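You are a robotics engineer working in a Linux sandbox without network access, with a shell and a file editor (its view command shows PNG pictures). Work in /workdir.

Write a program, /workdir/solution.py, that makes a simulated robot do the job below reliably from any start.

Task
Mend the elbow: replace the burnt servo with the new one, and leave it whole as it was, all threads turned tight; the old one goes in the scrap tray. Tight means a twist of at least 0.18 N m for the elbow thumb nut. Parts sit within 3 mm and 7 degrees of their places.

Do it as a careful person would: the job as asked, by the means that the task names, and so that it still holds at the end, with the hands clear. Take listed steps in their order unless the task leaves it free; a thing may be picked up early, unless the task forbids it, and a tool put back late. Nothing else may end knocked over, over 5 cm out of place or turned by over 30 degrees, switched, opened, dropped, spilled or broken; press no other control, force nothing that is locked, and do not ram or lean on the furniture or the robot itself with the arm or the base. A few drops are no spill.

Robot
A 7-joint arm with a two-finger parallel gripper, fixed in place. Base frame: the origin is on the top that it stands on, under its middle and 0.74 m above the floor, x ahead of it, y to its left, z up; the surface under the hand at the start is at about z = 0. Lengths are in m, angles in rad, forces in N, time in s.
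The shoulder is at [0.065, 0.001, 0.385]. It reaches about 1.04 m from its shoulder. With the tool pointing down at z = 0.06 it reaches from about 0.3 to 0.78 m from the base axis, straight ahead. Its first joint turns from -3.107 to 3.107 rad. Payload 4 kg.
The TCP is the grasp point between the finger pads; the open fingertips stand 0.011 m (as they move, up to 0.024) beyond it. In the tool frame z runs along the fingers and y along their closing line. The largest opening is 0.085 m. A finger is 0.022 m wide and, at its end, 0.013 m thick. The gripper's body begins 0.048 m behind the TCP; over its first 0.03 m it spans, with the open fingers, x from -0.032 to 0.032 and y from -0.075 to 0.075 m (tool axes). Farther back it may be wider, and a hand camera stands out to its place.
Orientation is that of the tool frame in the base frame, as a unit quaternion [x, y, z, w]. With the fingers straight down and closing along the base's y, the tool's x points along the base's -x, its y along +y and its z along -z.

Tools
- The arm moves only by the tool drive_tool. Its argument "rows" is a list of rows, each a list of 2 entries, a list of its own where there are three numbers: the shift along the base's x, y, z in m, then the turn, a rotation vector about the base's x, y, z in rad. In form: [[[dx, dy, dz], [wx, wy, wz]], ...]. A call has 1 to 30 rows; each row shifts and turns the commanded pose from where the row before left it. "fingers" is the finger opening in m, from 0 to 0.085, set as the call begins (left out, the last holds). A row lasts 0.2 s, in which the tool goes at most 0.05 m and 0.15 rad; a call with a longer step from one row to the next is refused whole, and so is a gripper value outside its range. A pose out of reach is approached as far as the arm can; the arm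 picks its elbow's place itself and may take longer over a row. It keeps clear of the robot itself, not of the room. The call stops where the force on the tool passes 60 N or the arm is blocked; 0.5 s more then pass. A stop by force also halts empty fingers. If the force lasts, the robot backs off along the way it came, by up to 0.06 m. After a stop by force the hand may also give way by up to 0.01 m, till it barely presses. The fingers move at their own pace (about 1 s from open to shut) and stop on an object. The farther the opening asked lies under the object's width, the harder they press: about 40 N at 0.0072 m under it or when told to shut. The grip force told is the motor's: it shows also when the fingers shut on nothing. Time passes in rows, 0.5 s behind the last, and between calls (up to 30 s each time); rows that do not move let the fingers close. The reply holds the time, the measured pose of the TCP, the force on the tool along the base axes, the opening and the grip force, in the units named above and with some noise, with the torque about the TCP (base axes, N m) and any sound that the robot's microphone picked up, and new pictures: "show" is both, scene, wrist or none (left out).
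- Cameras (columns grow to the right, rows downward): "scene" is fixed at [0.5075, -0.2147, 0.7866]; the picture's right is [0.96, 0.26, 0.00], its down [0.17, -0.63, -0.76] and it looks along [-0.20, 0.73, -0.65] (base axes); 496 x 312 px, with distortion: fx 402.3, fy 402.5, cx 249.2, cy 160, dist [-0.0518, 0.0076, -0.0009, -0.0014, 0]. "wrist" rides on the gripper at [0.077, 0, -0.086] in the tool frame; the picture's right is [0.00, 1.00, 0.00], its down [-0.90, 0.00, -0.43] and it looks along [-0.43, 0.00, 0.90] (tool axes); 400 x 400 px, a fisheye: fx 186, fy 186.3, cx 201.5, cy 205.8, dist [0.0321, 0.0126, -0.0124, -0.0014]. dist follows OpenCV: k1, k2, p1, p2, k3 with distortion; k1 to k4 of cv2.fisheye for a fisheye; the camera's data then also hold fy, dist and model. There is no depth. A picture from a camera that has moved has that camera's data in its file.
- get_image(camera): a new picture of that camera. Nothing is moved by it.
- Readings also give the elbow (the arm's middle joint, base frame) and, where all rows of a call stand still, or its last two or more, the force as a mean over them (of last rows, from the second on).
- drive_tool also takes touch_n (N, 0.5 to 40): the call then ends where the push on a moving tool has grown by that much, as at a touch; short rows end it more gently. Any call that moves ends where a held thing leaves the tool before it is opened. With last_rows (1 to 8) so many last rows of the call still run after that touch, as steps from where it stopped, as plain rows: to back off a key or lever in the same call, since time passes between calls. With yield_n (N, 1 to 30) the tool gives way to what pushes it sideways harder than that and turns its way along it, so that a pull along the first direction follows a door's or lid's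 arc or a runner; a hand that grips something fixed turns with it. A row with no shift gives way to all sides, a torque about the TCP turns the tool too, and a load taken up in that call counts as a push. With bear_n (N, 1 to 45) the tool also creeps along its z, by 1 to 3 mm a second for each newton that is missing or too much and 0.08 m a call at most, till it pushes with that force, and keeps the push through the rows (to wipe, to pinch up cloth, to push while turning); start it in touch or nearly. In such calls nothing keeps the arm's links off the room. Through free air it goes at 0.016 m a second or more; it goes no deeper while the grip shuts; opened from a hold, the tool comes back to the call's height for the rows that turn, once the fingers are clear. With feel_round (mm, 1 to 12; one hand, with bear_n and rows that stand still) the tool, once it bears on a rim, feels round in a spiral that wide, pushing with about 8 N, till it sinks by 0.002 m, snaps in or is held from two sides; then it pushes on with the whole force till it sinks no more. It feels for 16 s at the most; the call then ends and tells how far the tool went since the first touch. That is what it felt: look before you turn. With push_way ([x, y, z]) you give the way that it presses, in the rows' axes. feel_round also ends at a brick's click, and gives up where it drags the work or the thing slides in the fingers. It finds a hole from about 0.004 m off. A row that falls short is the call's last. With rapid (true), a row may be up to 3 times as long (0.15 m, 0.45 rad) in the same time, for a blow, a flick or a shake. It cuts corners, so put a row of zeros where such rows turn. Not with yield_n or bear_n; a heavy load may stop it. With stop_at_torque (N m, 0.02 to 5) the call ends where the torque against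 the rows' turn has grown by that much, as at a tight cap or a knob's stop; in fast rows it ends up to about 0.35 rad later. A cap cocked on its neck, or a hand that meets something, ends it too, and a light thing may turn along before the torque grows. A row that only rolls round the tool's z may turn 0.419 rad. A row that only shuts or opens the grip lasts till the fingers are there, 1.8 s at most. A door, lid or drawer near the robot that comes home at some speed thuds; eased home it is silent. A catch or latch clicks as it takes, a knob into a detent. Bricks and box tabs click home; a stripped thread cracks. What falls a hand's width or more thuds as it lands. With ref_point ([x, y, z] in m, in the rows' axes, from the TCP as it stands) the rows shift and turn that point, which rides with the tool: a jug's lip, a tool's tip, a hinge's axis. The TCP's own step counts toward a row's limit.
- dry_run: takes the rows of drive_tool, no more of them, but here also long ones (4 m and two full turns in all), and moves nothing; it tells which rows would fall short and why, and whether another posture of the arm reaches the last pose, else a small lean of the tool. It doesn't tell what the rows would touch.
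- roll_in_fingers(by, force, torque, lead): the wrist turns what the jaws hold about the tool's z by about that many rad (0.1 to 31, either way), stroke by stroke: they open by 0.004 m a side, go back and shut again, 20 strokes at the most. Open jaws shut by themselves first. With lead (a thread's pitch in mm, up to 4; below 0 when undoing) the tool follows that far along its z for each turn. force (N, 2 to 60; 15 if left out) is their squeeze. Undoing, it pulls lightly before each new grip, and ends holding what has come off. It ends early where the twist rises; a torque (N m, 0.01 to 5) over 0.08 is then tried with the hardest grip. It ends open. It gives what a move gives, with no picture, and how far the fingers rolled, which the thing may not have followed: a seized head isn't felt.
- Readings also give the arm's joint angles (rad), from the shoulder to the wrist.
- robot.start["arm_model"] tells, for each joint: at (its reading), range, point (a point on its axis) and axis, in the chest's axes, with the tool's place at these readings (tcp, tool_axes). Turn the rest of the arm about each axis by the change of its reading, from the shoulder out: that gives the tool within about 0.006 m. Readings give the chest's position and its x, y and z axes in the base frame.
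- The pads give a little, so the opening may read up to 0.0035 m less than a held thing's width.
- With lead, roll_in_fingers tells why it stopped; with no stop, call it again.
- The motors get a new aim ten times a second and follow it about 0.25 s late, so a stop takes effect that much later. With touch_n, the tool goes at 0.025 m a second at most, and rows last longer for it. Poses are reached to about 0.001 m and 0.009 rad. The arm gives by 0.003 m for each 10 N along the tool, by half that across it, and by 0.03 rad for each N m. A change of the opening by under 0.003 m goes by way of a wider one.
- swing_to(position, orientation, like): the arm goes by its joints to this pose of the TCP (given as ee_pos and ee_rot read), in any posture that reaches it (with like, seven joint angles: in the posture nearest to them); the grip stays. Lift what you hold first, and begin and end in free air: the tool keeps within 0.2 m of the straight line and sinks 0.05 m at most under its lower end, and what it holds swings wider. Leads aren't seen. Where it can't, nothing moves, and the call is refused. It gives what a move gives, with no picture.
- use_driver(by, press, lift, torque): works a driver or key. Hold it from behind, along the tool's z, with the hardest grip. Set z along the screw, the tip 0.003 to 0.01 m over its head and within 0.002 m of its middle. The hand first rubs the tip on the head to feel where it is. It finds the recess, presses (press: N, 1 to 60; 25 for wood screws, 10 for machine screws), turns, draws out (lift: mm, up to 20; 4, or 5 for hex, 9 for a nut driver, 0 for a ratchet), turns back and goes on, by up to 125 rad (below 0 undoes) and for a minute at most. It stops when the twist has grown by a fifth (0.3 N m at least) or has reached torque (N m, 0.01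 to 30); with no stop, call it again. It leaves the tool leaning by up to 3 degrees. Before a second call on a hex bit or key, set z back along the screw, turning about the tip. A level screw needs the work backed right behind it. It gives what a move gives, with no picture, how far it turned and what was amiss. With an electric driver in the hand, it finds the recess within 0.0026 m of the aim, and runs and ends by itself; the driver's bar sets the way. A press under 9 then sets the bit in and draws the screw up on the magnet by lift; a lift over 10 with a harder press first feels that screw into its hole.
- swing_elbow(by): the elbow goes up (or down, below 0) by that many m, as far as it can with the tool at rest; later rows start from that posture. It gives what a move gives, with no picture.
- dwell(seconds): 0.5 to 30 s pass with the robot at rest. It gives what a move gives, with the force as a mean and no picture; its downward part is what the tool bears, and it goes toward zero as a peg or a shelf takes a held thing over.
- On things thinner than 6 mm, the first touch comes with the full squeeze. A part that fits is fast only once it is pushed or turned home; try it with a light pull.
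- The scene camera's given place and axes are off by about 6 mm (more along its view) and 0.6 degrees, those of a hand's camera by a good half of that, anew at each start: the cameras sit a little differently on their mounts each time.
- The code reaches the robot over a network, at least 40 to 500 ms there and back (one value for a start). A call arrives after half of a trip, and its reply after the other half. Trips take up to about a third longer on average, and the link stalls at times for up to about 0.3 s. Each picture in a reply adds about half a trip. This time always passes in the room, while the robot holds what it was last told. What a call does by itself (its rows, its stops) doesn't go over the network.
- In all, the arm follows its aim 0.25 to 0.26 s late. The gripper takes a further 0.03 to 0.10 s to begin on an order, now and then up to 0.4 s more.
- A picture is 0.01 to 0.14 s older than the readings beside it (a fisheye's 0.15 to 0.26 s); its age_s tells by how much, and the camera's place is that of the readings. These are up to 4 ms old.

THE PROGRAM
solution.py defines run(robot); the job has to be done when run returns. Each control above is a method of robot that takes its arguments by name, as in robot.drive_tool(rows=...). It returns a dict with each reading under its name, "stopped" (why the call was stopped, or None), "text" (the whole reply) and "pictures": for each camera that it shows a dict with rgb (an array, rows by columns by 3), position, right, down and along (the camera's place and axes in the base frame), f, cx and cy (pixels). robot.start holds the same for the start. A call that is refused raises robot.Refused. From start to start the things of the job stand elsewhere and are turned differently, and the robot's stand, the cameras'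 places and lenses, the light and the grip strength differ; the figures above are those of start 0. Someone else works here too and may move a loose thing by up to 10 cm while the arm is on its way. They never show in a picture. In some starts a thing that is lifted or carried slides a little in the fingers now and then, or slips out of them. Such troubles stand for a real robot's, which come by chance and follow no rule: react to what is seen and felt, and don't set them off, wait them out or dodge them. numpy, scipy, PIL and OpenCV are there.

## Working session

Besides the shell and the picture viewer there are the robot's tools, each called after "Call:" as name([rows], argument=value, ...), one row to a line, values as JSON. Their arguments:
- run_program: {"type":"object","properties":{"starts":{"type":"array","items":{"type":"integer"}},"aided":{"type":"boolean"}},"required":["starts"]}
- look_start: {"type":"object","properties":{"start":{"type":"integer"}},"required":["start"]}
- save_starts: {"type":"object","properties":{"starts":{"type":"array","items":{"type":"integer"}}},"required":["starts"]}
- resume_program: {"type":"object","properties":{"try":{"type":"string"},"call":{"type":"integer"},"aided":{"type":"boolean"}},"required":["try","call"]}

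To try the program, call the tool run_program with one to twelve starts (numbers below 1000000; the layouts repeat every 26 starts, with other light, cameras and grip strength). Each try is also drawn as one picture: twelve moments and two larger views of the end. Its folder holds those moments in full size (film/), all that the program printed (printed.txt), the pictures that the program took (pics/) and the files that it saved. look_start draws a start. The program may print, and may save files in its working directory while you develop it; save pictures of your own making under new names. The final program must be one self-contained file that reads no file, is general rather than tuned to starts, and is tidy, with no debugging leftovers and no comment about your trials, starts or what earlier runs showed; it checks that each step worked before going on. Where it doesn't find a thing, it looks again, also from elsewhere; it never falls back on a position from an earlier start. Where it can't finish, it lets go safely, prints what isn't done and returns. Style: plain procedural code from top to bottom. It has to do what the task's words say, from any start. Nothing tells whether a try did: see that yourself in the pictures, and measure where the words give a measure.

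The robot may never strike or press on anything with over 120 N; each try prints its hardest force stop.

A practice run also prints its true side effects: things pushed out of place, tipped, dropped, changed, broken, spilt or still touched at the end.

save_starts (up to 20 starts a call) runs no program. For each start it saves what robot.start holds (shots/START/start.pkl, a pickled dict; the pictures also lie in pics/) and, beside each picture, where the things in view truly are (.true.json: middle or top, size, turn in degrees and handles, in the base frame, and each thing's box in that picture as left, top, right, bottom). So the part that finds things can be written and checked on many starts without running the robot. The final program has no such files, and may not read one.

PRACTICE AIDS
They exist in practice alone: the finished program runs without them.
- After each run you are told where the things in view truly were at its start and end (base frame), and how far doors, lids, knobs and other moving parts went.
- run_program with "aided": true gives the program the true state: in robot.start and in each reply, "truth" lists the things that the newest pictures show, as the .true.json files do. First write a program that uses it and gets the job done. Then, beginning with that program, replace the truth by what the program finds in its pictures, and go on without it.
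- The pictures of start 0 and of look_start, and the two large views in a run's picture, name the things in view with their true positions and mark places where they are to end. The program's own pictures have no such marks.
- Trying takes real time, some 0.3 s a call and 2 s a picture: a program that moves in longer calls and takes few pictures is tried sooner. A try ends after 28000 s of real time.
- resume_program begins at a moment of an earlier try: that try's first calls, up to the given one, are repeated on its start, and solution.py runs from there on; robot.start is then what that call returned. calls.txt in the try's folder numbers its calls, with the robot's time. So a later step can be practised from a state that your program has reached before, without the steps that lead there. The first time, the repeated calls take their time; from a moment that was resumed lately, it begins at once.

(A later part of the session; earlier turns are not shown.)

```bash
cd /workdir; cat dev/p4_find.py
```

```text
# ---------------------------------------------------------------- finding things

def seat_of(job, part):
    return job.jig @ frame(*part.seat)


def on_seat(job, part, height):
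    """Whether the part is in line with its seat and at most so far over it."""
    if part.pose is None:
        return False
    x, y, z = (inverse(seat_of(job, part)) @ part.pose)[:3, 3]
    turned = 0 if part.screwed else angle(seat_of(job, part), part.pose)
    return np.hypot(x, y) < 0.0025 and -0.005 < z < height and turned < 0.06


def has_fallen(part):
    return part.pose is not None and tilt(part.pose) > 0.1


def middle_of(part):
    return apply(part.pose, part.middle)


def on_bench(job, part):
    return part.pose is not None and not has_fallen(part) and cells_of(job, part.pose[:3, 3])[2] < 0.005


def colour_inside(views, shape, pose):
    """How much of the shape's own colour shows just inside the rim of its top."""
    body = shape[0]
    points = apply(pose, at_height(body.outline - 0.003 * body.normals, body.z1 - 0.002))
    pixels = [(view, project(view, points)) for view in views]
    return (sum(sample(view.clear * view.colours[body.colour], at).sum() for view, at in pixels)
            / max(sum(sample(view.clear, at).sum() for view, at in pixels), 0.3 * len(points)))


def measure(job, part, views, pose):
    """The part's exact pose near the given one, and the share of its edges that the pictures bear out."""
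    others, colour = things(job, but=part), part.shape[0].colour
    if tilt(pose) > 0.1:
        leeway = [0.003, 0.003, 0.001, 0.03, 0.03, 0.08]
        pose, share, _ = fit(views, part.in_full, pose, leeway, frame(*apply(pose, part.middle)), others)
        return pose, share * (agreement(views, part.shape, pose[None], -0.001)[0] > 0.28)
    engaged = distance(pose, seat_of(job, part)) < 0.012
    leeway = [0.0005, 0.0005, 0.003, 0.01, 0.01, 0.04] if engaged else [0.003, 0.003, 0, 0, 0, 0.08]
    pose, share, _ = fit(views, part.shape, pose, leeway, others=others)
    if len(part.alike) > 1:
        turned = [pose @ frame(yaw=yaw) for yaw in part.alike]
        tint = [sum(sample(view.colours[colour], project(view, apply(each, part.marks))).mean() for view in views)
                for each in turned]
        if np.min(tint) < tint[np.argmin(np.abs(part.alike))] - 0.2 * len(views):
            pose, share, _ = fit(views, part.shape, turned[np.argmin(tint)], leeway, others=others)
    if part.shape is HORN:
        pose = by_pins(views[-1], pose)
    return pose, share * (colour_inside(views, part.shape, pose) > 0.4)


def confirm(job, part, views, pose=None, least=0.43):
    """Whether the pictures show the part about at its last pose, or at the given one; if so, note it exactly."""
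    pose, share = measure(job, part, views, part.pose if pose is None else pose)
    if share > least:
        part.pose = pose
    return share > least


def places_for(job, part, views, highest):
    """Where the part may lie: in plain sight on the bench or on a thing up to some height, where its colour shows."""
    heights = height_map(job, things(job, but=part))
    if part.pose is None:
        heights[(job.unknown > 0) & (job.unknown < 0.16)] = 0
    usable = (np.indices(MAP_SIZE) % 2 == 0).all(0) & (job.margin > 0) & (heights < highest)
    places = apply(job.jig, (MAP_POINTS + heights.reshape(-1, 1) * UP)[usable.ravel()])
    places = places[np.linalg.norm(places - FIRST_AXIS, axis=1) > 0.2]
    for other in job.parts:
        both_dark = {part.shape[0].colour, other.shape[0].colour} <= {"dark", "scorched"}
        if both_dark and other is not part and other.pose is not None:
            places = places[np.linalg.norm(places - middle_of(other), axis=1) > 0.5 * other.size[0] + 0.008]
    places = places[showing(views, part.shape[0].colour, places + part.middle[2] * UP)]
    tops, in_sight = places[:, None] + part.shape[0].z1 * UP, np.zeros(len(places), bool)
    for view in views:
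        rays = tops + np.linspace(0, 1, 80)[:, None] * (camera_pose(view)[:3, 3] - tops)
        rows, columns, z = cells_of(job, rays)
        in_sight |= np.all(z > heights[rows, columns], 1)
    return places[in_sight]


def search(job, part, views):
    """Whether the pictures show the part standing upright somewhere; if so, note the likeliest pose."""
    places, finds = places_for(job, part, views, 0.03), []
    turns = [0] if part.round else np.arange(0, 2 * PI, PI / 15)
    was = 0 if part.pose is None else yaw_of(part.pose)
    for _ in range(4):
        pose, score = best_match(views, part.shape, spread(places, yaws(was + np.array(turns))))
        if score < 0.5:
            break
        places = places[np.linalg.norm(places - pose[:3, 3], axis=1) > 0.015]
        if part.shape is BRIDGE and abs(wrap(yaw_of(pose) - was)) > PI / 2:
            pose = pose @ frame(yaw=PI)
        pose, share = measure(job, part, views, pose)
        score = np.mean([agreement([view], part.shape, pose[None]) for view in views])
        if share > 0.55:
            finds.append((share + score - (0 if part.pose is None else distance(pose, part.pose)), pose))
    if finds:
        part.pose = max(finds, key=lambda find: find[0])[1]
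    return bool(finds)


def lookouts(job, near):
    """Poses of the hand from which to search: over the given pose first, then along the whole bench."""
    close = hand_over(near, 0.22)
    room = clearance(job, room_among(job, things(job)), raised(close, -0.03), points_on(hand_shape(0.085)))[0]
    yield close if room > 0.02 else hand_over(near, LOOKOUT)
    for pose in (near, job.jig, job.jig @ frame(-0.25, -0.05), job.jig @ frame(0.3, -0.05)):
        for turned in (0, PI / 2, -PI / 2):
            yield hand_over(pose, LOOKOUT, turned, farthest=0.6)


def centred(part):
    return shifted(part.shape, *-part.middle)


def postures(part, count):
    """Poses of the part's middle as it lies on any of its sides, turned to some count of directions."""
    sides = [frame(z=part.size[2] / 2)]
    sides += [frame(z=part.size[1 - k] / 2, turn=PI / 2 * np.eye(3)[k]) for k in (0, 1) if part.size[1 - k] < 0.06]
    return np.concatenate([yaws(np.arange(count) * PI / count) @ side for side in sides])


def glimpse(job, part, view, ruled_out, within):
    """The pose of the part's middle that best explains a picture, whichever way up it lies, or None."""
    places = places_for(job, part, [view], 0.098)
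    if part.pose is not None:
        places = places[np.linalg.norm(places[:, :2] - middle_of(part)[:2], axis=1) < within]
    for place in ruled_out:
        places = places[np.linalg.norm(places[:, :2] - place[:2], axis=1) > 0.025]
    pose, score = best_match([view], centred(part), spread(places, postures(part, 6 if part.size.max() < 0.06 else 18)))
    return pose if score > 0.45 else None


def look_round(job, part):
    """Pictures of the place where a part is thought to be, from three sides and as close as there is room for."""
    heights, views = cv2.dilate(height_map(job, things(job)), np.ones((13, 13))), []
    place, over = middle_of(part), max(0.11, part.size.max())
    for turned in np.sign(last_joint(job) + 1e-6) * np.array([2.1, 0, -2.1]):
        tool = within_reach(hand_over(frame(*place), place[2] + over, turned, 1) @ frame(0.04), (-0.04, 0, over))
        tool = raised(tool, max(sinking(job, heights, tool[None], points_on(hand_shape(0.085)))[0] + 0.025, 0))
        if travel(job, tool):
            views.append(look(job))
    return views


def climb(job, part, views, middles, heights=None):
    """Better poses of the part's middle by ever smaller shifts and turns; given a map of heights, lying flat on it."""
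    random, shape, count = np.random.default_rng(0), centred(part), len(middles)
    for step in np.geomspace(0.012, 0.001, 14):
        shifts, turns = random.normal(0, step, (2, count, 70, 3)) * random.random((2, count, 70, 1))
        turns *= max(2 / part.size.max(), 30) * (np.ones(3) if heights is None else UP)
        trials = np.repeat(middles, 70, 0)
        trials[:, :3, :3] = Rotation.from_rotvec(turns.reshape(-1, 3)).as_matrix() @ trials[:, :3, :3]
        trials[:, :3, 3] += shifts.reshape(-1, 3)
        trials[::70] = middles
        if heights is not None:
            trials[:, 2, 3] += sinking(job, heights, trials, points_on(shape))
        scores = agreement(views, shape, trials, -0.001).reshape(count, 70)
        middles = trials[70 * np.arange(count) + np.argmax(scores, 1)]
    return middles[np.argsort(-scores.max(1))]


def aslant(part, views, guess):
    """The two likeliest poses of the part's middle near a guess, if it may be propped up on something."""
    steps, slopes = np.linspace(-0.03, 0.03, 7), np.linspace(-0.9, 0.9, 13)
    turns = [frame(yaw=yaw_of(guess), turn=slope * axis) for slope in slopes for axis in np.eye(3)[:2]]
    poses = spread(guess[:3, 3] + grid(steps, steps, np.arange(-0.01, 0.07, 0.01)), np.array(turns))
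    return poses[np.argsort(-scores_of(views, centred(part), poses))[:2]]


def marks_seen(views, part, pose):
    """Above 0 if metal shows where the part's pins would be seen at this pose, below 0 if none does."""
    points, total = apply(pose, part.marks - 0.002 * UP), 0
    for view in views if len(points) else []:
        pixels = project(view, points)
        seen = sample(view.clear, pixels) * ~hidden(points, camera_pose(view)[:3, 3], [(part.shape[:1], pose)])
        total += np.mean(seen * (sample(cv2.dilate(view.colours[part.metal], np.ones((2, 2))), pixels) - 0.3))
    return total / len(views)


def overlap(points, known):
    """How deep some points lie in the bench or in one of the known things."""
    deepest = 0
    for shape, pose in known:
        local = apply(inverse(pose), points)
        for piece in shape:
            depths = [depth_in(piece, local), piece.z1 - local[:, 2], local[:, 2] - piece.z0]
            deepest = max(deepest, np.min(depths, 0).max())
    return deepest


def likelihood(job, part, views, pose):
    """The part's exact pose near the given one, whichever way up, and how much speaks for it: about 1 to 2 if true."""
    others, body = things(job, but=part), points_on(part.shape)
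    leeway = [0.003, 0.003, 0.002, 0.05, 0.05, 0.1]
    pose, share, _ = fit(views, part.in_full, pose, leeway, frame(*apply(pose, part.middle)), others)
    afloat = -sinking(job, height_map(job, others), pose[None], body)[0]
    sunk = max(-cells_of(job, apply(pose, body))[2].min(), overlap(apply(pose, body), others))
    score = 1.4 * share + 0.6 * agreement(views, part.shape, pose[None], -0.001)[0] + marks_seen(views, part, pose)
    score -= min(40 * max(afloat, 0), 0.3) + 100 * max(sunk - 0.0015, 0)
    job.last = share, agreement(views, part.shape, pose[None], -0.001)[0], afloat * 1000, sunk * 1000
    return pose, score + 0.1 * (abs(pose[2, :3]).max() > 0.995) - 0.02 * tilt(pose)


def is_blue(views, part, pose):
    points = apply(pose, at_height(part.shape[0].outline, part.middle[2] / 2))
    return max(sample(view.colours["blue"], project(view, points)).mean() for view in views) > 0.1


def pose_from(job, part, views, guess):
    """The part's pose, whichever way up it lies, from pictures taken round a guess; None if it isn't there."""
    heights = cv2.erode(height_map(job, things(job, but=part)) * (job.unknown == 0), np.ones((3, 3)))
    seeds = frame(*guess[:2, 3], guess[2, 3] - part.size.min() / 2, yaw_of(guess)) @ postures(part, 4)
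    flat = [climb(job, part, views, side, heights)[0] for side in np.split(seeds, len(seeds) // 4)]
    free = climb(job, part, views, np.concatenate([seeds, aslant(part, views, guess)]))
    results = []
    for middle, flip in product([*flat, *free[:3]], PI * np.eye(4, 3)):
        turned = [middle @ frame(turn=flip) @ frame(*-part.middle) @ frame(yaw=yaw) for yaw in part.alike]
        results.append(likelihood(job, part, views, max(turned, key=lambda pose: marks_seen(views, part, pose))))
    for pose, _ in sorted(results, key=lambda result: -result[1])[:4]:
        results += [likelihood(job, part, views, frame(*0.005 * way) @ pose) for way in NORMALS[::4]]
    pose, score = max(results, key=lambda result: result[1])
    job.debug = [(s, 0, 0, 0, p) for p, s in results]
    colour = np.mean([agreement([view], part.shape, pose[None], -0.001) for view in views])
    if score + colour < 1.68 or part.metal == "brass" and is_blue(views, part, pose) != (part.shape is SERVO):
        return None
    if tilt(pose) > 0.1:
        return pose
    level = frame(*pose[:3, 3], yaw_of(pose))
    sunk = sinking(job, heights, level[None], points_on(part.shape))[0]
    return measure(job, part, views, raised(level, sunk if abs(sunk) < 0.003 else 0))[0]


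def find(job, part):
    """Find a part that is not where it was thought to be, and see how it lies."""
    was, ruled_out = part.pose, []
    for tool in lookouts(job, job.jig if was is None else was):
        if not travel(job, tool):
            continue
        view = look(job)
        fell_back = was is not None and distance(was, seat_of(job, part)) < 0.06
        if fell_back and confirm(job, part, [view], seat_of(job, part), 0.6):
            return
        for within in (0.15, 2):
            guess = glimpse(job, part, view, ruled_out, within)
            if guess is None:
                continue
            part.pose = guess @ frame(*-part.middle)
            views = look_round(job, part)
            part.pose = pose_from(job, part, views, guess) if views else None
            if part.pose is not None:
                return
            part.pose = was
            ruled_out.append(guess[:3, 3])
    part.pose = None
    raise RuntimeError(f"the {part.name} is nowhere to be seen")


def relocate(job, part):
    """See where a part stands that the hand has just left."""
    views = [look(job)]
    if has_fallen(part) or not (confirm(job, part, views) or search(job, part, views)):
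        find(job, part)


def sight_tray(job, views):
    """Whether the pictures show the tray; if so, note its pose."""
    places = apply(job.jig, grid(np.arange(-0.7, 0.7, 0.008), np.arange(-0.5, 0.5, 0.008), [0]))
    places = places[showing(views, "red", places + 0.02 * UP)]
    pose, score = best_match(views, TRAY, spread(places, yaws(np.arange(0, PI, PI / 15))), slack=0.005)
    if score > 0.45:
        guesses = [pose] if job.tray is None else [pose, job.tray]
        fits = [fit(views, TRAY, guess, [0.004, 0.004, 0, 0, 0, 0.06]) for guess in guesses]
        job.tray = max(fits, key=lambda result: result[1])[0]
    return score > 0.45


def find_tray(job):
    for tool in lookouts(job, job.jig if job.tray is None else job.tray):
        if travel(job, tool) and sight_tray(job, [look(job)]):
            return
    raise RuntimeError("the scrap tray is nowhere to be seen")


def sight_elbow(views, whole):
    """The jig's rough pose and how sure it is, from the orange forearm and what lies around it."""
    places = grid(np.arange(-0.9, 1, 0.008), np.arange(-0.95, 0.95, 0.008), [0])
    places = places[showing(views, "orange", places + 0.08 * UP)]
    pose, score = best_match(views, shifted(whole, -0.065, 0, 0), spread(places, yaws(np.arange(0, 2 * PI, PI / 18))))
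    return (None, 0) if pose is None else (pose @ frame(-0.065), score)


def calibrate(job, views, whole):
    """Fit the jig's pose and the error of the hand camera's mount to pictures taken at several yaws."""
    leeway = [0.005, 0.005, 0.0007, 0.002, 0.002, 0.03, 0.004, 0.004, 0.006, 0.008, 0.008, 0.008]
    job.jig, share, job.mount = fit(views, whole, job.jig, leeway, radii=(5, 4, 3, 2, 1.5, 1.5))
    for view in views:
        view.mount = job.mount
    return share > 0.6


def views_from(job, tools):
    return [look(job) for tool in tools if move(job, tool)]


def find_elbow(job, whole):
    """Find the elbow with the fixed camera or by looking around, and return pictures of it from above."""
    if not rise(job, LOOKOUT + 0.01):
        raise RuntimeError("the hand can't rise")
    first = bearing(job.aim)
    for swing in (0, 0, 0.6, -0.6, 1.2, -1.2, 1.8, -1.8):
        job.reply = job.robot.drive_tool(rows=[STILL], show="both")
        sights = [sight_elbow([view_of(job.reply, camera, job.mount)], whole) for camera in ("scene", "wrist")]
        for pose, score in sorted(sights, key=lambda sight: -sight[1]):
            if score > 0.2:
                turns = np.sign(last_joint(job) + 1e-6) * np.array([PI / 2, 0, -PI / 2])
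                views = views_from(job, [hand_over(pose, LOOKOUT, turned, farthest=0.62) for turned in turns])
                job.jig, score = sight_elbow(views, whole)
                if len(views) > 1 and score > 0.25 and calibrate(job, views, whole):
                    return views, turns[::-1]
        move(job, hand_over(frame(*FIRST_AXIS, yaw=first + swing) @ frame(0.45), LOOKOUT + 0.01))
    raise RuntimeError("the elbow is nowhere to be seen")


def survey(job):
    """Find the elbow, the tray and the new servo, and map the bench."""
    *fitted, new_servo = job.parts
    whole = JIG + [piece for part in fitted for piece in shifted(part.shape, *part.seat)]
    set_fingers(job, 0.085)
    high, turns = find_elbow(job, whole)
    tools = [hand_over(job.jig, z, turned, farthest=0.7) for z, turned in zip((0.17, 0.2, 0.16), turns)]
    close = views_from(job, tools)
    if not calibrate(job, high + close, whole):
        raise RuntimeError("the elbow doesn't look as the leaflet shows it")
    for part in fitted:
        part.pose, part.placed = seat_of(job, part), True
    map_bench(job, high + close)
    if not sight_tray(job, high):
        find_tray(job)
    if not search(job, new_servo, high):
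        find(job, new_servo)
    map_bench(job, high + close)
```

```bash
cd /workdir; cat dev/p5_job.py
```

```text
# ---------------------------------------------------------------- choosing grips and places

SLACK = 0.017
TRIES = 12
LEANS = np.array([frame(turn=(roll, 0, 0)) @ pointing_down(pitch=pitch)
                  for roll, pitch in grid(np.linspace(-0.7, 0.7, 15), np.linspace(-1.2, 1.2, 25))])
EASY_LEAN = 0.65
NUDGES = [(0, 0), (0.0012, 0), (-0.0012, 0), (0, 0.0012), (0, -0.0012)]


def seat_tool(job, part, grip):
    """The tool's pose that puts a part, held so, on its seat; a nut may be turned any way."""
    turns = np.arange(0, 2 * PI, PI / 12) if part.screwed else [0]
    return min((seat_of(job, part) @ frame(yaw=yaw) @ inverse(grip) for yaw in turns), key=lambda t: abs(twist(t)))


def suits_seat(job, part, grip, width, room):
    """Whether the hand, holding the part so, can bring it to its seat and open there."""
    tool = seat_tool(job, part, grip)
    return (abs(twist(tool)) < MOST_TWIST and tool[2, 2] < -0.99
            and clearance(job, room, tool, points_on(hand_shape(width + SLACK / 2)))[0] > 0)


def fits_round(job, room, tool, opening):
    """Whether the open fingers have room at this pose, and haven't been stopped on the way to it before."""
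    blocked = any(distance(tool, old) < 0.008 and abs(tool[:3, 1] @ old[:3, 1]) > 0.95 for old in job.blocked)
    return not blocked and clearance(job, room, tool, points_on(hand_shape(opening)[:2]))[0] > 0


def tries_at(job, tool):
    return sum(distance(tool, old) < 0.015 and angle(tool, old) < 0.4 for old in job.tried)


def upright_grips(job, part):
    """The ways to grip a part where it stands: a cost, its pose in the tool frame, its width, the opening."""
    room, options = room_among(job, things(job, but=part)), []
    for (yaw, width), spot, pitch, slack in product(part.grips, part.spots, (0, -0.3, 0.3), (SLACK, SLACK / 2)):
        height = part.rise - PAD + 0.011 * abs(pitch)
        tool = within_reach(part.pose @ pointing_down(*spot, height, yaw, pitch) @ frame(z=-PAD))
        grip = inverse(tool) @ part.pose
        gap = clearance(job, room, tool, points_on(hand_shape(width + slack)))[0]
        cost = 30 * max(0.02 - gap, 0) + 2 * abs(pitch) + 4 * abs(grip[1, 2]) + 15 * np.hypot(*spot)
        cost += 0.1 * abs(twist(tool)) + 0.1 * abs(twist(seat_tool(job, part, grip))) + 0.4 * (slack < SLACK)
        cost += 0 if suits_seat(job, part, grip, width, room) else 1
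        square = abs(twist(tool)) < MOST_TWIST and abs(grip[1, 2]) < 0.17
        if square and gap > -0.015 and fits_round(job, room, tool, width + slack):
            options.append((cost, grip, width, width + slack))
    return options


def best_lean(part, grip, hand, most=PI):
    """The lean of the tool, and its cost, that sets a part, held so, on the bench so that it best drops upright."""
    ups, lean = LEANS[:, 2, :3].T, PI - tilt(LEANS)
    drop = np.min(apply(grip, points_on(part.shape)) @ ups, 0) - np.min(hand @ ups, 0)
    left = tilt(LEANS @ grip)
    cost = np.maximum(left, 0.2 + 0.5 * left) + 0.45 * lean ** 2 + 30 * np.maximum(drop, 0) + 9 * (drop > 0.01)
    cost += 99 * (lean > most)
    return LEANS[np.argmin(cost)], cost.min()


def fallen_grips(job, part):
    """The ways to grip a part that has fallen over; those that let the hand turn it farthest up cost least."""
    room, body, options = room_among(job, things(job, but=part)), part.shape[0], []
    skin = np.vstack([at_height(piece.outline, z) for piece in part.shape if piece.z1 > piece.z0
                      for z in np.linspace(piece.z0, piece.z1, 9)])
    floor = apply(part.pose, points_on(part.shape))[:, 2].min()
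    uphill = np.arctan2(part.pose[2, 1], part.pose[2, 0]) if part.round else 0
    ways = [part.pose[:3, :3] @ way for way in (UP, -UP, *(frame(yaw=uphill + yaw)[:3, 1] for yaw, _ in part.grips))]
    for way, spot in product([way for way in ways if abs(way[2]) < 0.72], part.spots):
        upright = pointing_down(*apply(part.pose, [*spot, (body.z0 + body.z1) / 2]), np.arctan2(-way[0], way[1]))
        x, y, _ = apply(inverse(upright) @ part.pose, skin).T
        left, right = np.percentile(y[abs(x) < 0.015], [0, 100])
        upright, width = upright @ frame(y=(left + right) / 2), right - left
        fingers, hand = points_on(hand_shape(width)[:2]), points_on(hand_shape(width + SLACK) + WRIST)
        for pitch, lift in product(np.linspace(-0.6, 0.6, 13), (0, 0.006, 0.012)):
            tool = upright @ frame(turn=(0, pitch, 0)) @ frame(z=-PAD)
            tool = raised(tool, lift + max(floor + 0.003 - apply(tool, np.vstack([fingers, hand]))[:, 2].min(), 0))
            grip = inverse(tool) @ part.pose
            x, y, z = apply(grip, skin).T
            between = y[(abs(x) < 0.009) & (z < finger_reach(width) - 0.002)]
            gap = clearance(job, room, tool, hand)[0]
            if (len(between) > 5 and np.ptp(between) > width - 0.005 and gap > -0.012 and at_ease(job, tool[None])[0]
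                    and fits_round(job, room, tool, width + SLACK)):
                cost = 0 if part.shape is BURNT_SERVO else best_lean(part, grip, hand)[1]
                cost += 0.45 * pitch ** 2 + 0.3 * abs(way[2]) + 0.05 * abs(twist(tool))
                cost += 20 * max(0.01 - gap, 0) + (gap < 0) + 2 * np.hypot(*spot) + 10 * lift
                cost += 40 * (width - np.ptp(between))
                options.append((cost, grip, np.ptp(between), width + SLACK))
    return options


def spots_for(job, posture):
    """Poses of the held part all over the bench; a hand that leans far for it does so in the plane of the arm."""
    tool = posture @ inverse(job.grip)
    if PI - tilt(tool) < EASY_LEAN:
        places = grid(np.arange(-0.45, 0.45, 0.015), np.arange(-0.3, 0.3, 0.01), [0])
        turns = heading(job.aim) - heading(job.jig @ tool) + np.arange(8) * PI / 4
        return job.jig @ spread(places, yaws(turns) @ posture)
    turns = yaws(np.array([0, PI]) - np.arctan2(tool[1, 2], tool[0, 2])) @ frame(*-tool[:2, 3]) @ posture
    ahead = spread(grid(np.arange(0.3, 0.7, 0.01), [0], [0]), turns)
    planes = frame(*FIRST_AXIS) @ yaws(bearing(job.jig) + np.arange(-1, 1, 0.02))
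    return np.concatenate(planes[:, None] @ ahead)


def free_spot(job, posture, extra):
    """A pose on the bare bench where the held part can be set down in a posture, with room for some extra points.

    It lies close by, with room all round, and the way to it leads over the jig as little as may be; or it is None.
    """
    part, here = job.held, job.aim @ job.grip
    known, new_servo = things(job), job.parts[-1]
    if part is not new_servo and on_bench(job, new_servo):
        known.append(([solid(disc(45), 0, 44)], new_servo.pose))
    room = room_among(job, known)
    hand = apply(inverse(job.grip), points_on(hand_shape(job.width + SLACK) + WRIST))
    points = np.vstack([points_on(part.shape), hand, extra])
    spots = spots_for(job, posture)
    tools = spots @ inverse(job.grip)
    usable = (radius(tools) > 0.29) & at_ease(job, tools)
    spots, tools = spots[usable], tools[usable]
    lowest = points[apply(posture, points)[:, 2] < 0.016]
    margin = job.margin[cells_of(job, apply_each(spots, lowest[::3]))[:2]].min(1)
    spots, tools, margin = spots[margin > 0.01], tools[margin > 0.01], margin[margin > 0.01]
    gap = np.concatenate([clearance(job, room, some, points) for some in np.array_split(spots, 10)])
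    ways = spots[:, :3, 3] - here[:3, 3]
    over_jig = sum(depth_in(JIG[0], apply(inverse(job.jig), here[:3, 3] + share * ways)) > -0.01
                   for share in np.linspace(0, 1, 20)) / 20
    spins = abs(twist(tools) - last_joint(job))
    cost = np.linalg.norm(ways[:, :2], axis=1) * (1 + 2 * over_jig) + 0.1 * spins
    cost += 20 * np.maximum(0.03 - gap, 0) + 3 * np.maximum(0.35 - radius(tools), 0)
    cost += 8 * np.maximum(0.045 - margin, 0) + np.maximum(0.15 - margin, 0)
    return next((spots[k] for k in np.argsort(cost)[:200:10] if gap[k] > 0.004 and can_reach(job, tools[k])), None)


# ---------------------------------------------------------------- handling parts

def fit_in_hand(job, view, grip, leeway):
    pose, share, _ = fit([view], job.held.shape, view.tool @ grip, leeway, axes=view.tool @ frame(z=PAD))
    return inverse(view.tool) @ (by_pins(view, pose) if job.held.shape is HORN else pose), share


def watch(job):
    """Measure how the held part lies in the fingers. False if it has slid, or is gone."""
    if not holds(job):
        return False
    view, before = look(job), job.grip
    sag = 0.04 if len(job.held.shape[0].outline) > 100 else 0.008
    job.grip, share = fit_in_hand(job, view, before, [0.0003, 0.001, 0.002, 0.015, sag, 0.05])
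    slides = [frame(*shift) for shift in grid([-0.007, 0, 0.007], [0], [-0.009, -0.003, 0.003, 0.009])]
    slides += [frame(z=0.02, turn=(0, pitch, 0)) @ frame(z=-0.02) for pitch in (-0.4, -0.25, -0.1, 0.1, 0.25, 0.4)]
    slid, best = max((fit_in_hand(job, view, slide @ before, [0.003, 0.001, 0.003, 0.015, 0.06, 0.05])
                      for slide in slides), key=lambda result: result[1])
    if best > share + 0.15:
        job.grip = slid
    return max(share, best) > 0.45 and distance(job.grip, before) < 0.003 and angle(job.grip, before) < 0.1


def let_go(job):
    """Open the fingers and draw the hand back from the part."""
    part, job.held = job.held, None
    part.pose = tool_pose(job.reply) @ job.grip
    set_fingers(job, job.width + SLACK)
    move(job, job.aim @ frame(z=-0.05), step=0.012)


def note_loss(job):
    """The held part has left the fingers: find where it has come to rest."""
    part, job.held = job.held, None
    part.pose = tool_pose(job.reply) @ job.grip
    rise(job, max(job.aim[2, 3], 0.16))
    set_fingers(job, 0.07)
    find(job, part)


def roll(job, **how):
    take_reply(job, job.robot.roll_in_fingers(**how))
    return job.reply["text"]


def unscrew(job):
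    """Turn the nut between the fingers off its stud; False if it isn't held in the end."""
    return any("come off" in roll(job, by=-31, force=25, torque=0.6, lead=-1) for _ in range(5))


def tighten(job):
    """Run the nut down its stud and give it a last firm turn; False if the twist never rises."""
    if not any("rose to the torque" in roll(job, by=31, force=15, torque=0.25, lead=1) for _ in range(4)):
        return False
    roll(job, by=1, force=15, torque=0.33, lead=1)
    return True


def way_out(job, part):
    """The level shift that brings a part farthest into the open."""
    room, body = room_among(job, things(job, but=part)), points_on(part.shape) + 0.002 * UP
    ways = np.array([[frame(*length * way) @ part.pose for length in (0.01, 0.02, 0.035)] for way in NORMALS])
    margins = np.minimum(job.margin[cells_of(job, ways[..., :3, 3])[:2]] - 0.02, 0.2 - abs(radius(ways) - 0.5))
    gaps = np.minimum(clearance(job, room, ways, body).reshape(margins.shape), margins)
    return ways[np.argmax(gaps.sum(1)), -1] @ inverse(part.pose)


def drag(job, part, shift):
    """Press on a part with the shut fingers and slide it over the bench."""
    room, hand, tip = room_among(job, things(job, but=part)), points_on(hand_shape(0) + WRIST), finger_reach(0)
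    body, presses = apply(part.pose, np.vstack([rims_of(piece) for piece in part.shape])), []
    for spot, yaw, pitch in product(part.spots[np.hypot(*part.spots.T) < 0.03], ANGLES, np.linspace(-0.6, 0.6, 5)):
        place = apply(part.pose, [*spot, part.shape[0].z1 / 2])[:2]
        top = body[np.linalg.norm(body[:, :2] - place, axis=1) < 0.024, 2].max()
        tool = within_reach(pointing_down(*place, top + 0.011 * abs(pitch), yaw, pitch) @ frame(z=-tip), (0, 0, tip))
        gap = clearance(job, room, [tool, shift @ tool], hand).min()
        if gap > -0.01 and (at_ease(job, tool[None])[0] if pitch else abs(twist(tool)) < MOST_TWIST):
            cost = 100 * (max(0.01 - gap, 0) + top) + 10 * np.hypot(*spot) + 0.1 * abs(twist(tool)) + abs(pitch)
            presses.append((cost + 0.5 * tries_at(job, tool), tool))
    presses.sort(key=lambda press: press[0])
    set_fingers(job, 0)
    tool = next((tool for _, tool in presses[:40] if can_reach(job, tool)), None)
    if tool is None or on_seat(job, part, part.lead) or not travel(job, raised(tool, 0.015)):
        raise RuntimeError(f"the {part.name} is out of the hand's reach")
    job.tried.append(tool)
    move(job, raised(tool, -0.008), step=0.002, touch_n=3)
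    move(job, shift @ job.aim, step=0.002, bear_n=6, push_way=[0, 0, -1])
    move(job, raised(job.aim, 0.06), step=0.02)
    set_fingers(job, 0.06)
    part.pose = shift @ part.pose
    relocate(job, part)


def close_in(job, part):
    """Bring the open fingers round the part, looking at it on the way. False if they don't get there."""
    options = (fallen_grips if has_fallen(part) else upright_grips)(job, part)
    options = sorted(options, key=lambda option: option[0] + 0.5 * tries_at(job, part.pose @ inverse(option[1])))[:40]
    option = next((option for option in options if can_reach(job, part.pose @ inverse(option[1]))), None)
    if option is None:
        drag(job, part, way_out(job, part))
        return False
    _, job.grip, job.width, opening = option
    job.tried.append(part.pose @ inverse(job.grip))
    set_fingers(job, opening)
    views = []
    for height in (0.06, 0):
        was, tool = part.pose, raised(part.pose @ inverse(job.grip), height)
        if height:
            arrived = travel(job, tool)
        else:
            arrived = move(job, tool, step=0.004, touch_n=4) or distance(job.aim, tool) < 0.003
        views.append(look(job))
        seen = confirm(job, part, views[-1:]) or height > 0 and not has_fallen(part) and search(job, part, views)
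        unmoved = seen and distance(was, part.pose) < (0.015 if height else 0.004) and angle(was, part.pose) < 0.3
        if not (arrived and unmoved):
            if unmoved and not on_seat(job, part, part.lead):
                job.blocked.append(raised(tool, -height))
            rise(job, tool[2, 3] + 0.06)
            if not seen:
                find(job, part)
            return False
    return confirm(job, part, views)


def grasp(job, part):
    """Grip the part, unscrewing it if need be; stand it up instead if it must stand and has fallen. True if held."""
    if part.pose is None:
        find(job, part)
    if not close_in(job, part):
        return False
    job.grip, part.placed = inverse(tool_pose(job.reply)) @ part.pose, False
    threaded = part.screwed and on_seat(job, part, part.lead)
    if threaded and not unscrew(job):
        rise(job, job.aim[2, 3] + 0.06)
        return False
    set_fingers(job, 0)
    job.held = part
    if not holds(job):
        job.blocked += [] if on_seat(job, part, part.lead) else [job.aim]
        let_go(job)
        return False
    if has_fallen(part) and part.shape is not BURNT_SERVO:
        put_down(job)
        return False
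    leeway = [0.0003, 0.0015, 0.003 if threaded else 0.001, 0.02, 0.01, 0.08]
    job.grip, _ = fit_in_hand(job, look(job), job.grip, leeway)
    return True


def landing(job, most):
    """The posture in which the held part can be set down, the hand leaning so far at most, and its drop to upright."""
    if not leans(job.grip):
        return np.eye(4), np.eye(4)
    body, hand = points_on(job.held.shape), points_on(hand_shape(job.width + SLACK) + WRIST)
    posture = best_lean(job.held, job.grip, hand, most)[0] @ job.grip
    posture[:3, 3] -= apply(posture, job.held.middle)
    posture[2, 3] -= apply(posture, np.vstack([body, apply(inverse(job.grip), hand)]))[:, 2].min()
    foot, axis = min(apply(posture, body), key=lambda point: point[2]), np.cross(posture[:3, 2], UP)
    drop = turned_about(foot, axis / max(np.linalg.norm(axis), 1e-6) * tilt(posture))
    return posture, inverse(posture) @ drop @ posture


def place_for(job):
    """Where to set the held part down so that it can be gripped again, and its pose once it has dropped upright."""
    part, (yaw, width) = job.held, job.held.grips[0]
    tool = inverse(job.grip) if part.screwed and not leans(job.grip) else pointing_down(z=part.rise, yaw=yaw)
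    needs = np.vstack([points_on(part.shape), apply(tool, points_on(hand_shape(width + SLACK)[:-1]))])
    for most in (PI, EASY_LEAN, 0.33):
        posture, drop = landing(job, most)
        spot = free_spot(job, posture, apply(drop, needs))
        if spot is not None:
            return spot, spot @ drop
    raise RuntimeError(f"there is no room on the bench for the {part.name}")


def put_down(job):
    """Set the held part on the bare bench, as nearly upright as the hand can turn it, and see how it stands."""
    part, upright = job.held, not leans(job.grip)
    for _ in range(TRIES):
        if not holds(job):
            return note_loss(job)
        spot, rest = place_for(job)
        if travel(job, raised(spot @ inverse(job.grip), 0.025)):
            if upright:
                watch(job)
            tool = spot @ inverse(job.grip)
            if holds(job):
                move(job, raised(tool, -0.012), step=0.002, touch_n=2.5)
            if holds(job) and job.aim[2, 3] < tool[2, 3] + 0.012:
                let_go(job)
                part.pose = rest
                return relocate(job, part) if upright else find(job, part)
        if holds(job):
            job.unknown[footprint(job, apply(spot, points_on(part.shape)))] = 0.1
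    raise RuntimeError(f"the {part.name} can't be set down")


def insert(job):
    """Lower the held part onto its seat. False if it has slid in the fingers or doesn't go in."""
    part = job.held
    rest = 0.0078 if part.screwed else 0.002
    if not (suits_seat(job, part, job.grip, job.width, room_among(job, things(job)))
            and travel(job, raised(seat_tool(job, part, job.grip), part.lead + 0.012))):
        return False
    for nudge in NUDGES:
        if not watch(job):
            return False
        tool = seat_tool(job, part, job.grip) @ frame(*nudge)
        for height in (0.007, 0.003):
            move(job, raised(tool, part.lead + height), step=0.003, touch_n=4)
        lowest = job.aim[2, 3]
        for force in (4, 8):
            move(job, raised(tool, -0.005), step=0.001, touch_n=force)
            lowest = min(lowest, job.aim[2, 3])
        if not holds(job):
            return False
        if lowest < tool[2, 3] + rest:
            return True
        move(job, raised(job.aim, tool[2, 3] + part.lead + 0.012 - job.aim[2, 3]), step=0.003, touch_n=15)
    return False


# ---------------------------------------------------------------- the steps of the job

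def take_off(job, part):
    """Take a part off the jig and leave it on the bench."""
    for _ in range(TRIES):
        if not on_bench(job, part) and grasp(job, part):
            put_down(job)
        if on_bench(job, part):
            return
    raise RuntimeError(f"the {part.name} doesn't come off")


def in_tray(job, part):
    if part.pose is None or job.tray is None:
        return False
    return np.all(np.abs(apply(inverse(job.tray), middle_of(part))) < [0.06, 0.045, 0.035])


def tray_tool(job):
    """The tool's pose that sets the held part in the middle of the tray, the fingers along its long side."""
    tool = landing(job, 0.01)[0] @ inverse(job.grip)
    across = np.arctan2(tool[1, 1], tool[0, 1])
    tools = [job.tray @ frame(z=0.004, yaw=yaw - across) @ tool for yaw in (0, PI)]
    return within_reach(min(tools, key=lambda tool: abs(twist(tool))), job.grip[:3, 3])


def lay_in_tray(job):
    """Set the held part down in the tray, after seeing from close by that the tray still stands there."""
    part = job.held
    for _ in range(TRIES):
        was = job.tray
        arrived = travel(job, raised(tray_tool(job), 0.07))
        if not holds(job):
            return note_loss(job)
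        view = look(job)
        paint(view.clear, view, apply(view.tool @ job.grip, points_on(part.shape)), 0)
        if not sight_tray(job, [view]):
            find_tray(job)
        elif arrived and distance(was, job.tray) < 0.02:
            tool = tray_tool(job)
            move(job, raised(tool, 0.05))
            move(job, raised(tool, -0.015), step=0.003, touch_n=2.5)
            if job.aim[2, 3] < tool[2, 3] + 0.02:
                let_go(job)
                if tilt(part.pose) < 0.5:
                    part.pose = frame(*part.pose[:2, 3], job.tray[2, 3] + 0.004, yaw_of(part.pose))
                views, part.placed = [look(job)], True
                return sight_tray(job, views) and (confirm(job, part, views) or search(job, part, views))
    raise RuntimeError("the scrap tray can't be reached")


def scrap(job, part):
    """Take the burnt servo out and leave it in the tray."""
    for _ in range(TRIES):
        if not in_tray(job, part) and grasp(job, part):
            lay_in_tray(job)
        if in_tray(job, part):
            return
    raise RuntimeError(f"the {part.name} doesn't get into the tray")


def fit_on_seat(job):
    """Set the held part on its seat, turn it tight if it is a nut, and see that it sits well."""
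    part = job.held
    if not insert(job):
        return put_down(job)
    tight = not part.screwed or tighten(job)
    let_go(job)
    views = [look(job)]
    if not (confirm(job, part, views, seat_of(job, part)) or confirm(job, part, views)):
        find(job, part)
    part.placed = tight and on_seat(job, part, 0.002)


def put_on(job, part):
    """Take a part from the bench and fit it."""
    for _ in range(TRIES):
        if not part.placed and grasp(job, part):
            fit_on_seat(job)
        if part.placed:
            return
    raise RuntimeError(f"the {part.name} doesn't go onto its seat")


def check_tray(job, part):
    """See that the burnt servo still lies in the tray, and put it back if not. If it fell in, set it down anew."""
    find_tray(job)
    if not confirm(job, part, [look(job)]):
        find(job, part)
    for _ in range(4):
        if not part.placed and grasp(job, part):
            lay_in_tray(job)
    scrap(job, part)


def strip(job, parts):
    """Take the parts off in turn. One that falls out of sight or reach is fetched when the others are off."""
    for part in parts:
        try:
            take_off(job, part)
        except RuntimeError:
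            if job.held or on_seat(job, part, part.lead):
                raise
    for part in parts:
        take_off(job, part)


def mend(job):
    """Do what is still to be done of the job."""
    *nuts, bridge, forearm, horn, burnt_servo, new_servo = job.parts
    if not all(part.placed for part in (*nuts, new_servo)):
        strip(job, [*nuts, bridge, forearm, horn])
    scrap(job, burnt_servo)
    for part in (new_servo, horn, forearm, bridge, *nuts):
        put_on(job, part)
    check_tray(job, burnt_servo)


def stand_back(job):
    """Leave the hand open and empty, well over the bench."""
    if job.held and holds(job):
        try:
            put_down(job)
        except (RuntimeError, job.robot.Refused):
            if job.held:
                move(job, at_level(job.aim, 0), step=0.004, touch_n=3)
    if job.held:
        let_go(job)
    rise(job, 0.25)


def report(job, trouble):
    *upper, burnt_servo, new_servo = job.parts
    undone = [] if in_tray(job, burnt_servo) else ["put the burnt servo in the scrap tray"]
    undone += [f"fit the {part.name}" for part in (new_servo, *upper[::-1]) if not part.placed]
    print(f"Stopped, as {trouble}. Not done: {'; '.join(undone) or 'the last look into the tray'}.")


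def run(robot):
    job = SimpleNamespace(robot=robot, parts=new_parts(), mount=np.zeros(6), jig=None, tray=None, held=None,
                          tried=[], blocked=[])
    take_reply(job, robot.start)
    try:
        survey(job)
        try:
            mend(job)
        except (RuntimeError, robot.Refused) as trouble:
            print(f"Going over it once more, as {trouble}.")
            stand_back(job)
            mend(job)
        print("Done: the new servo is in, both nuts are tight, and the burnt servo is in the tray.")
    except (RuntimeError, robot.Refused) as trouble:
        report(job, trouble)
    stand_back(job)
```

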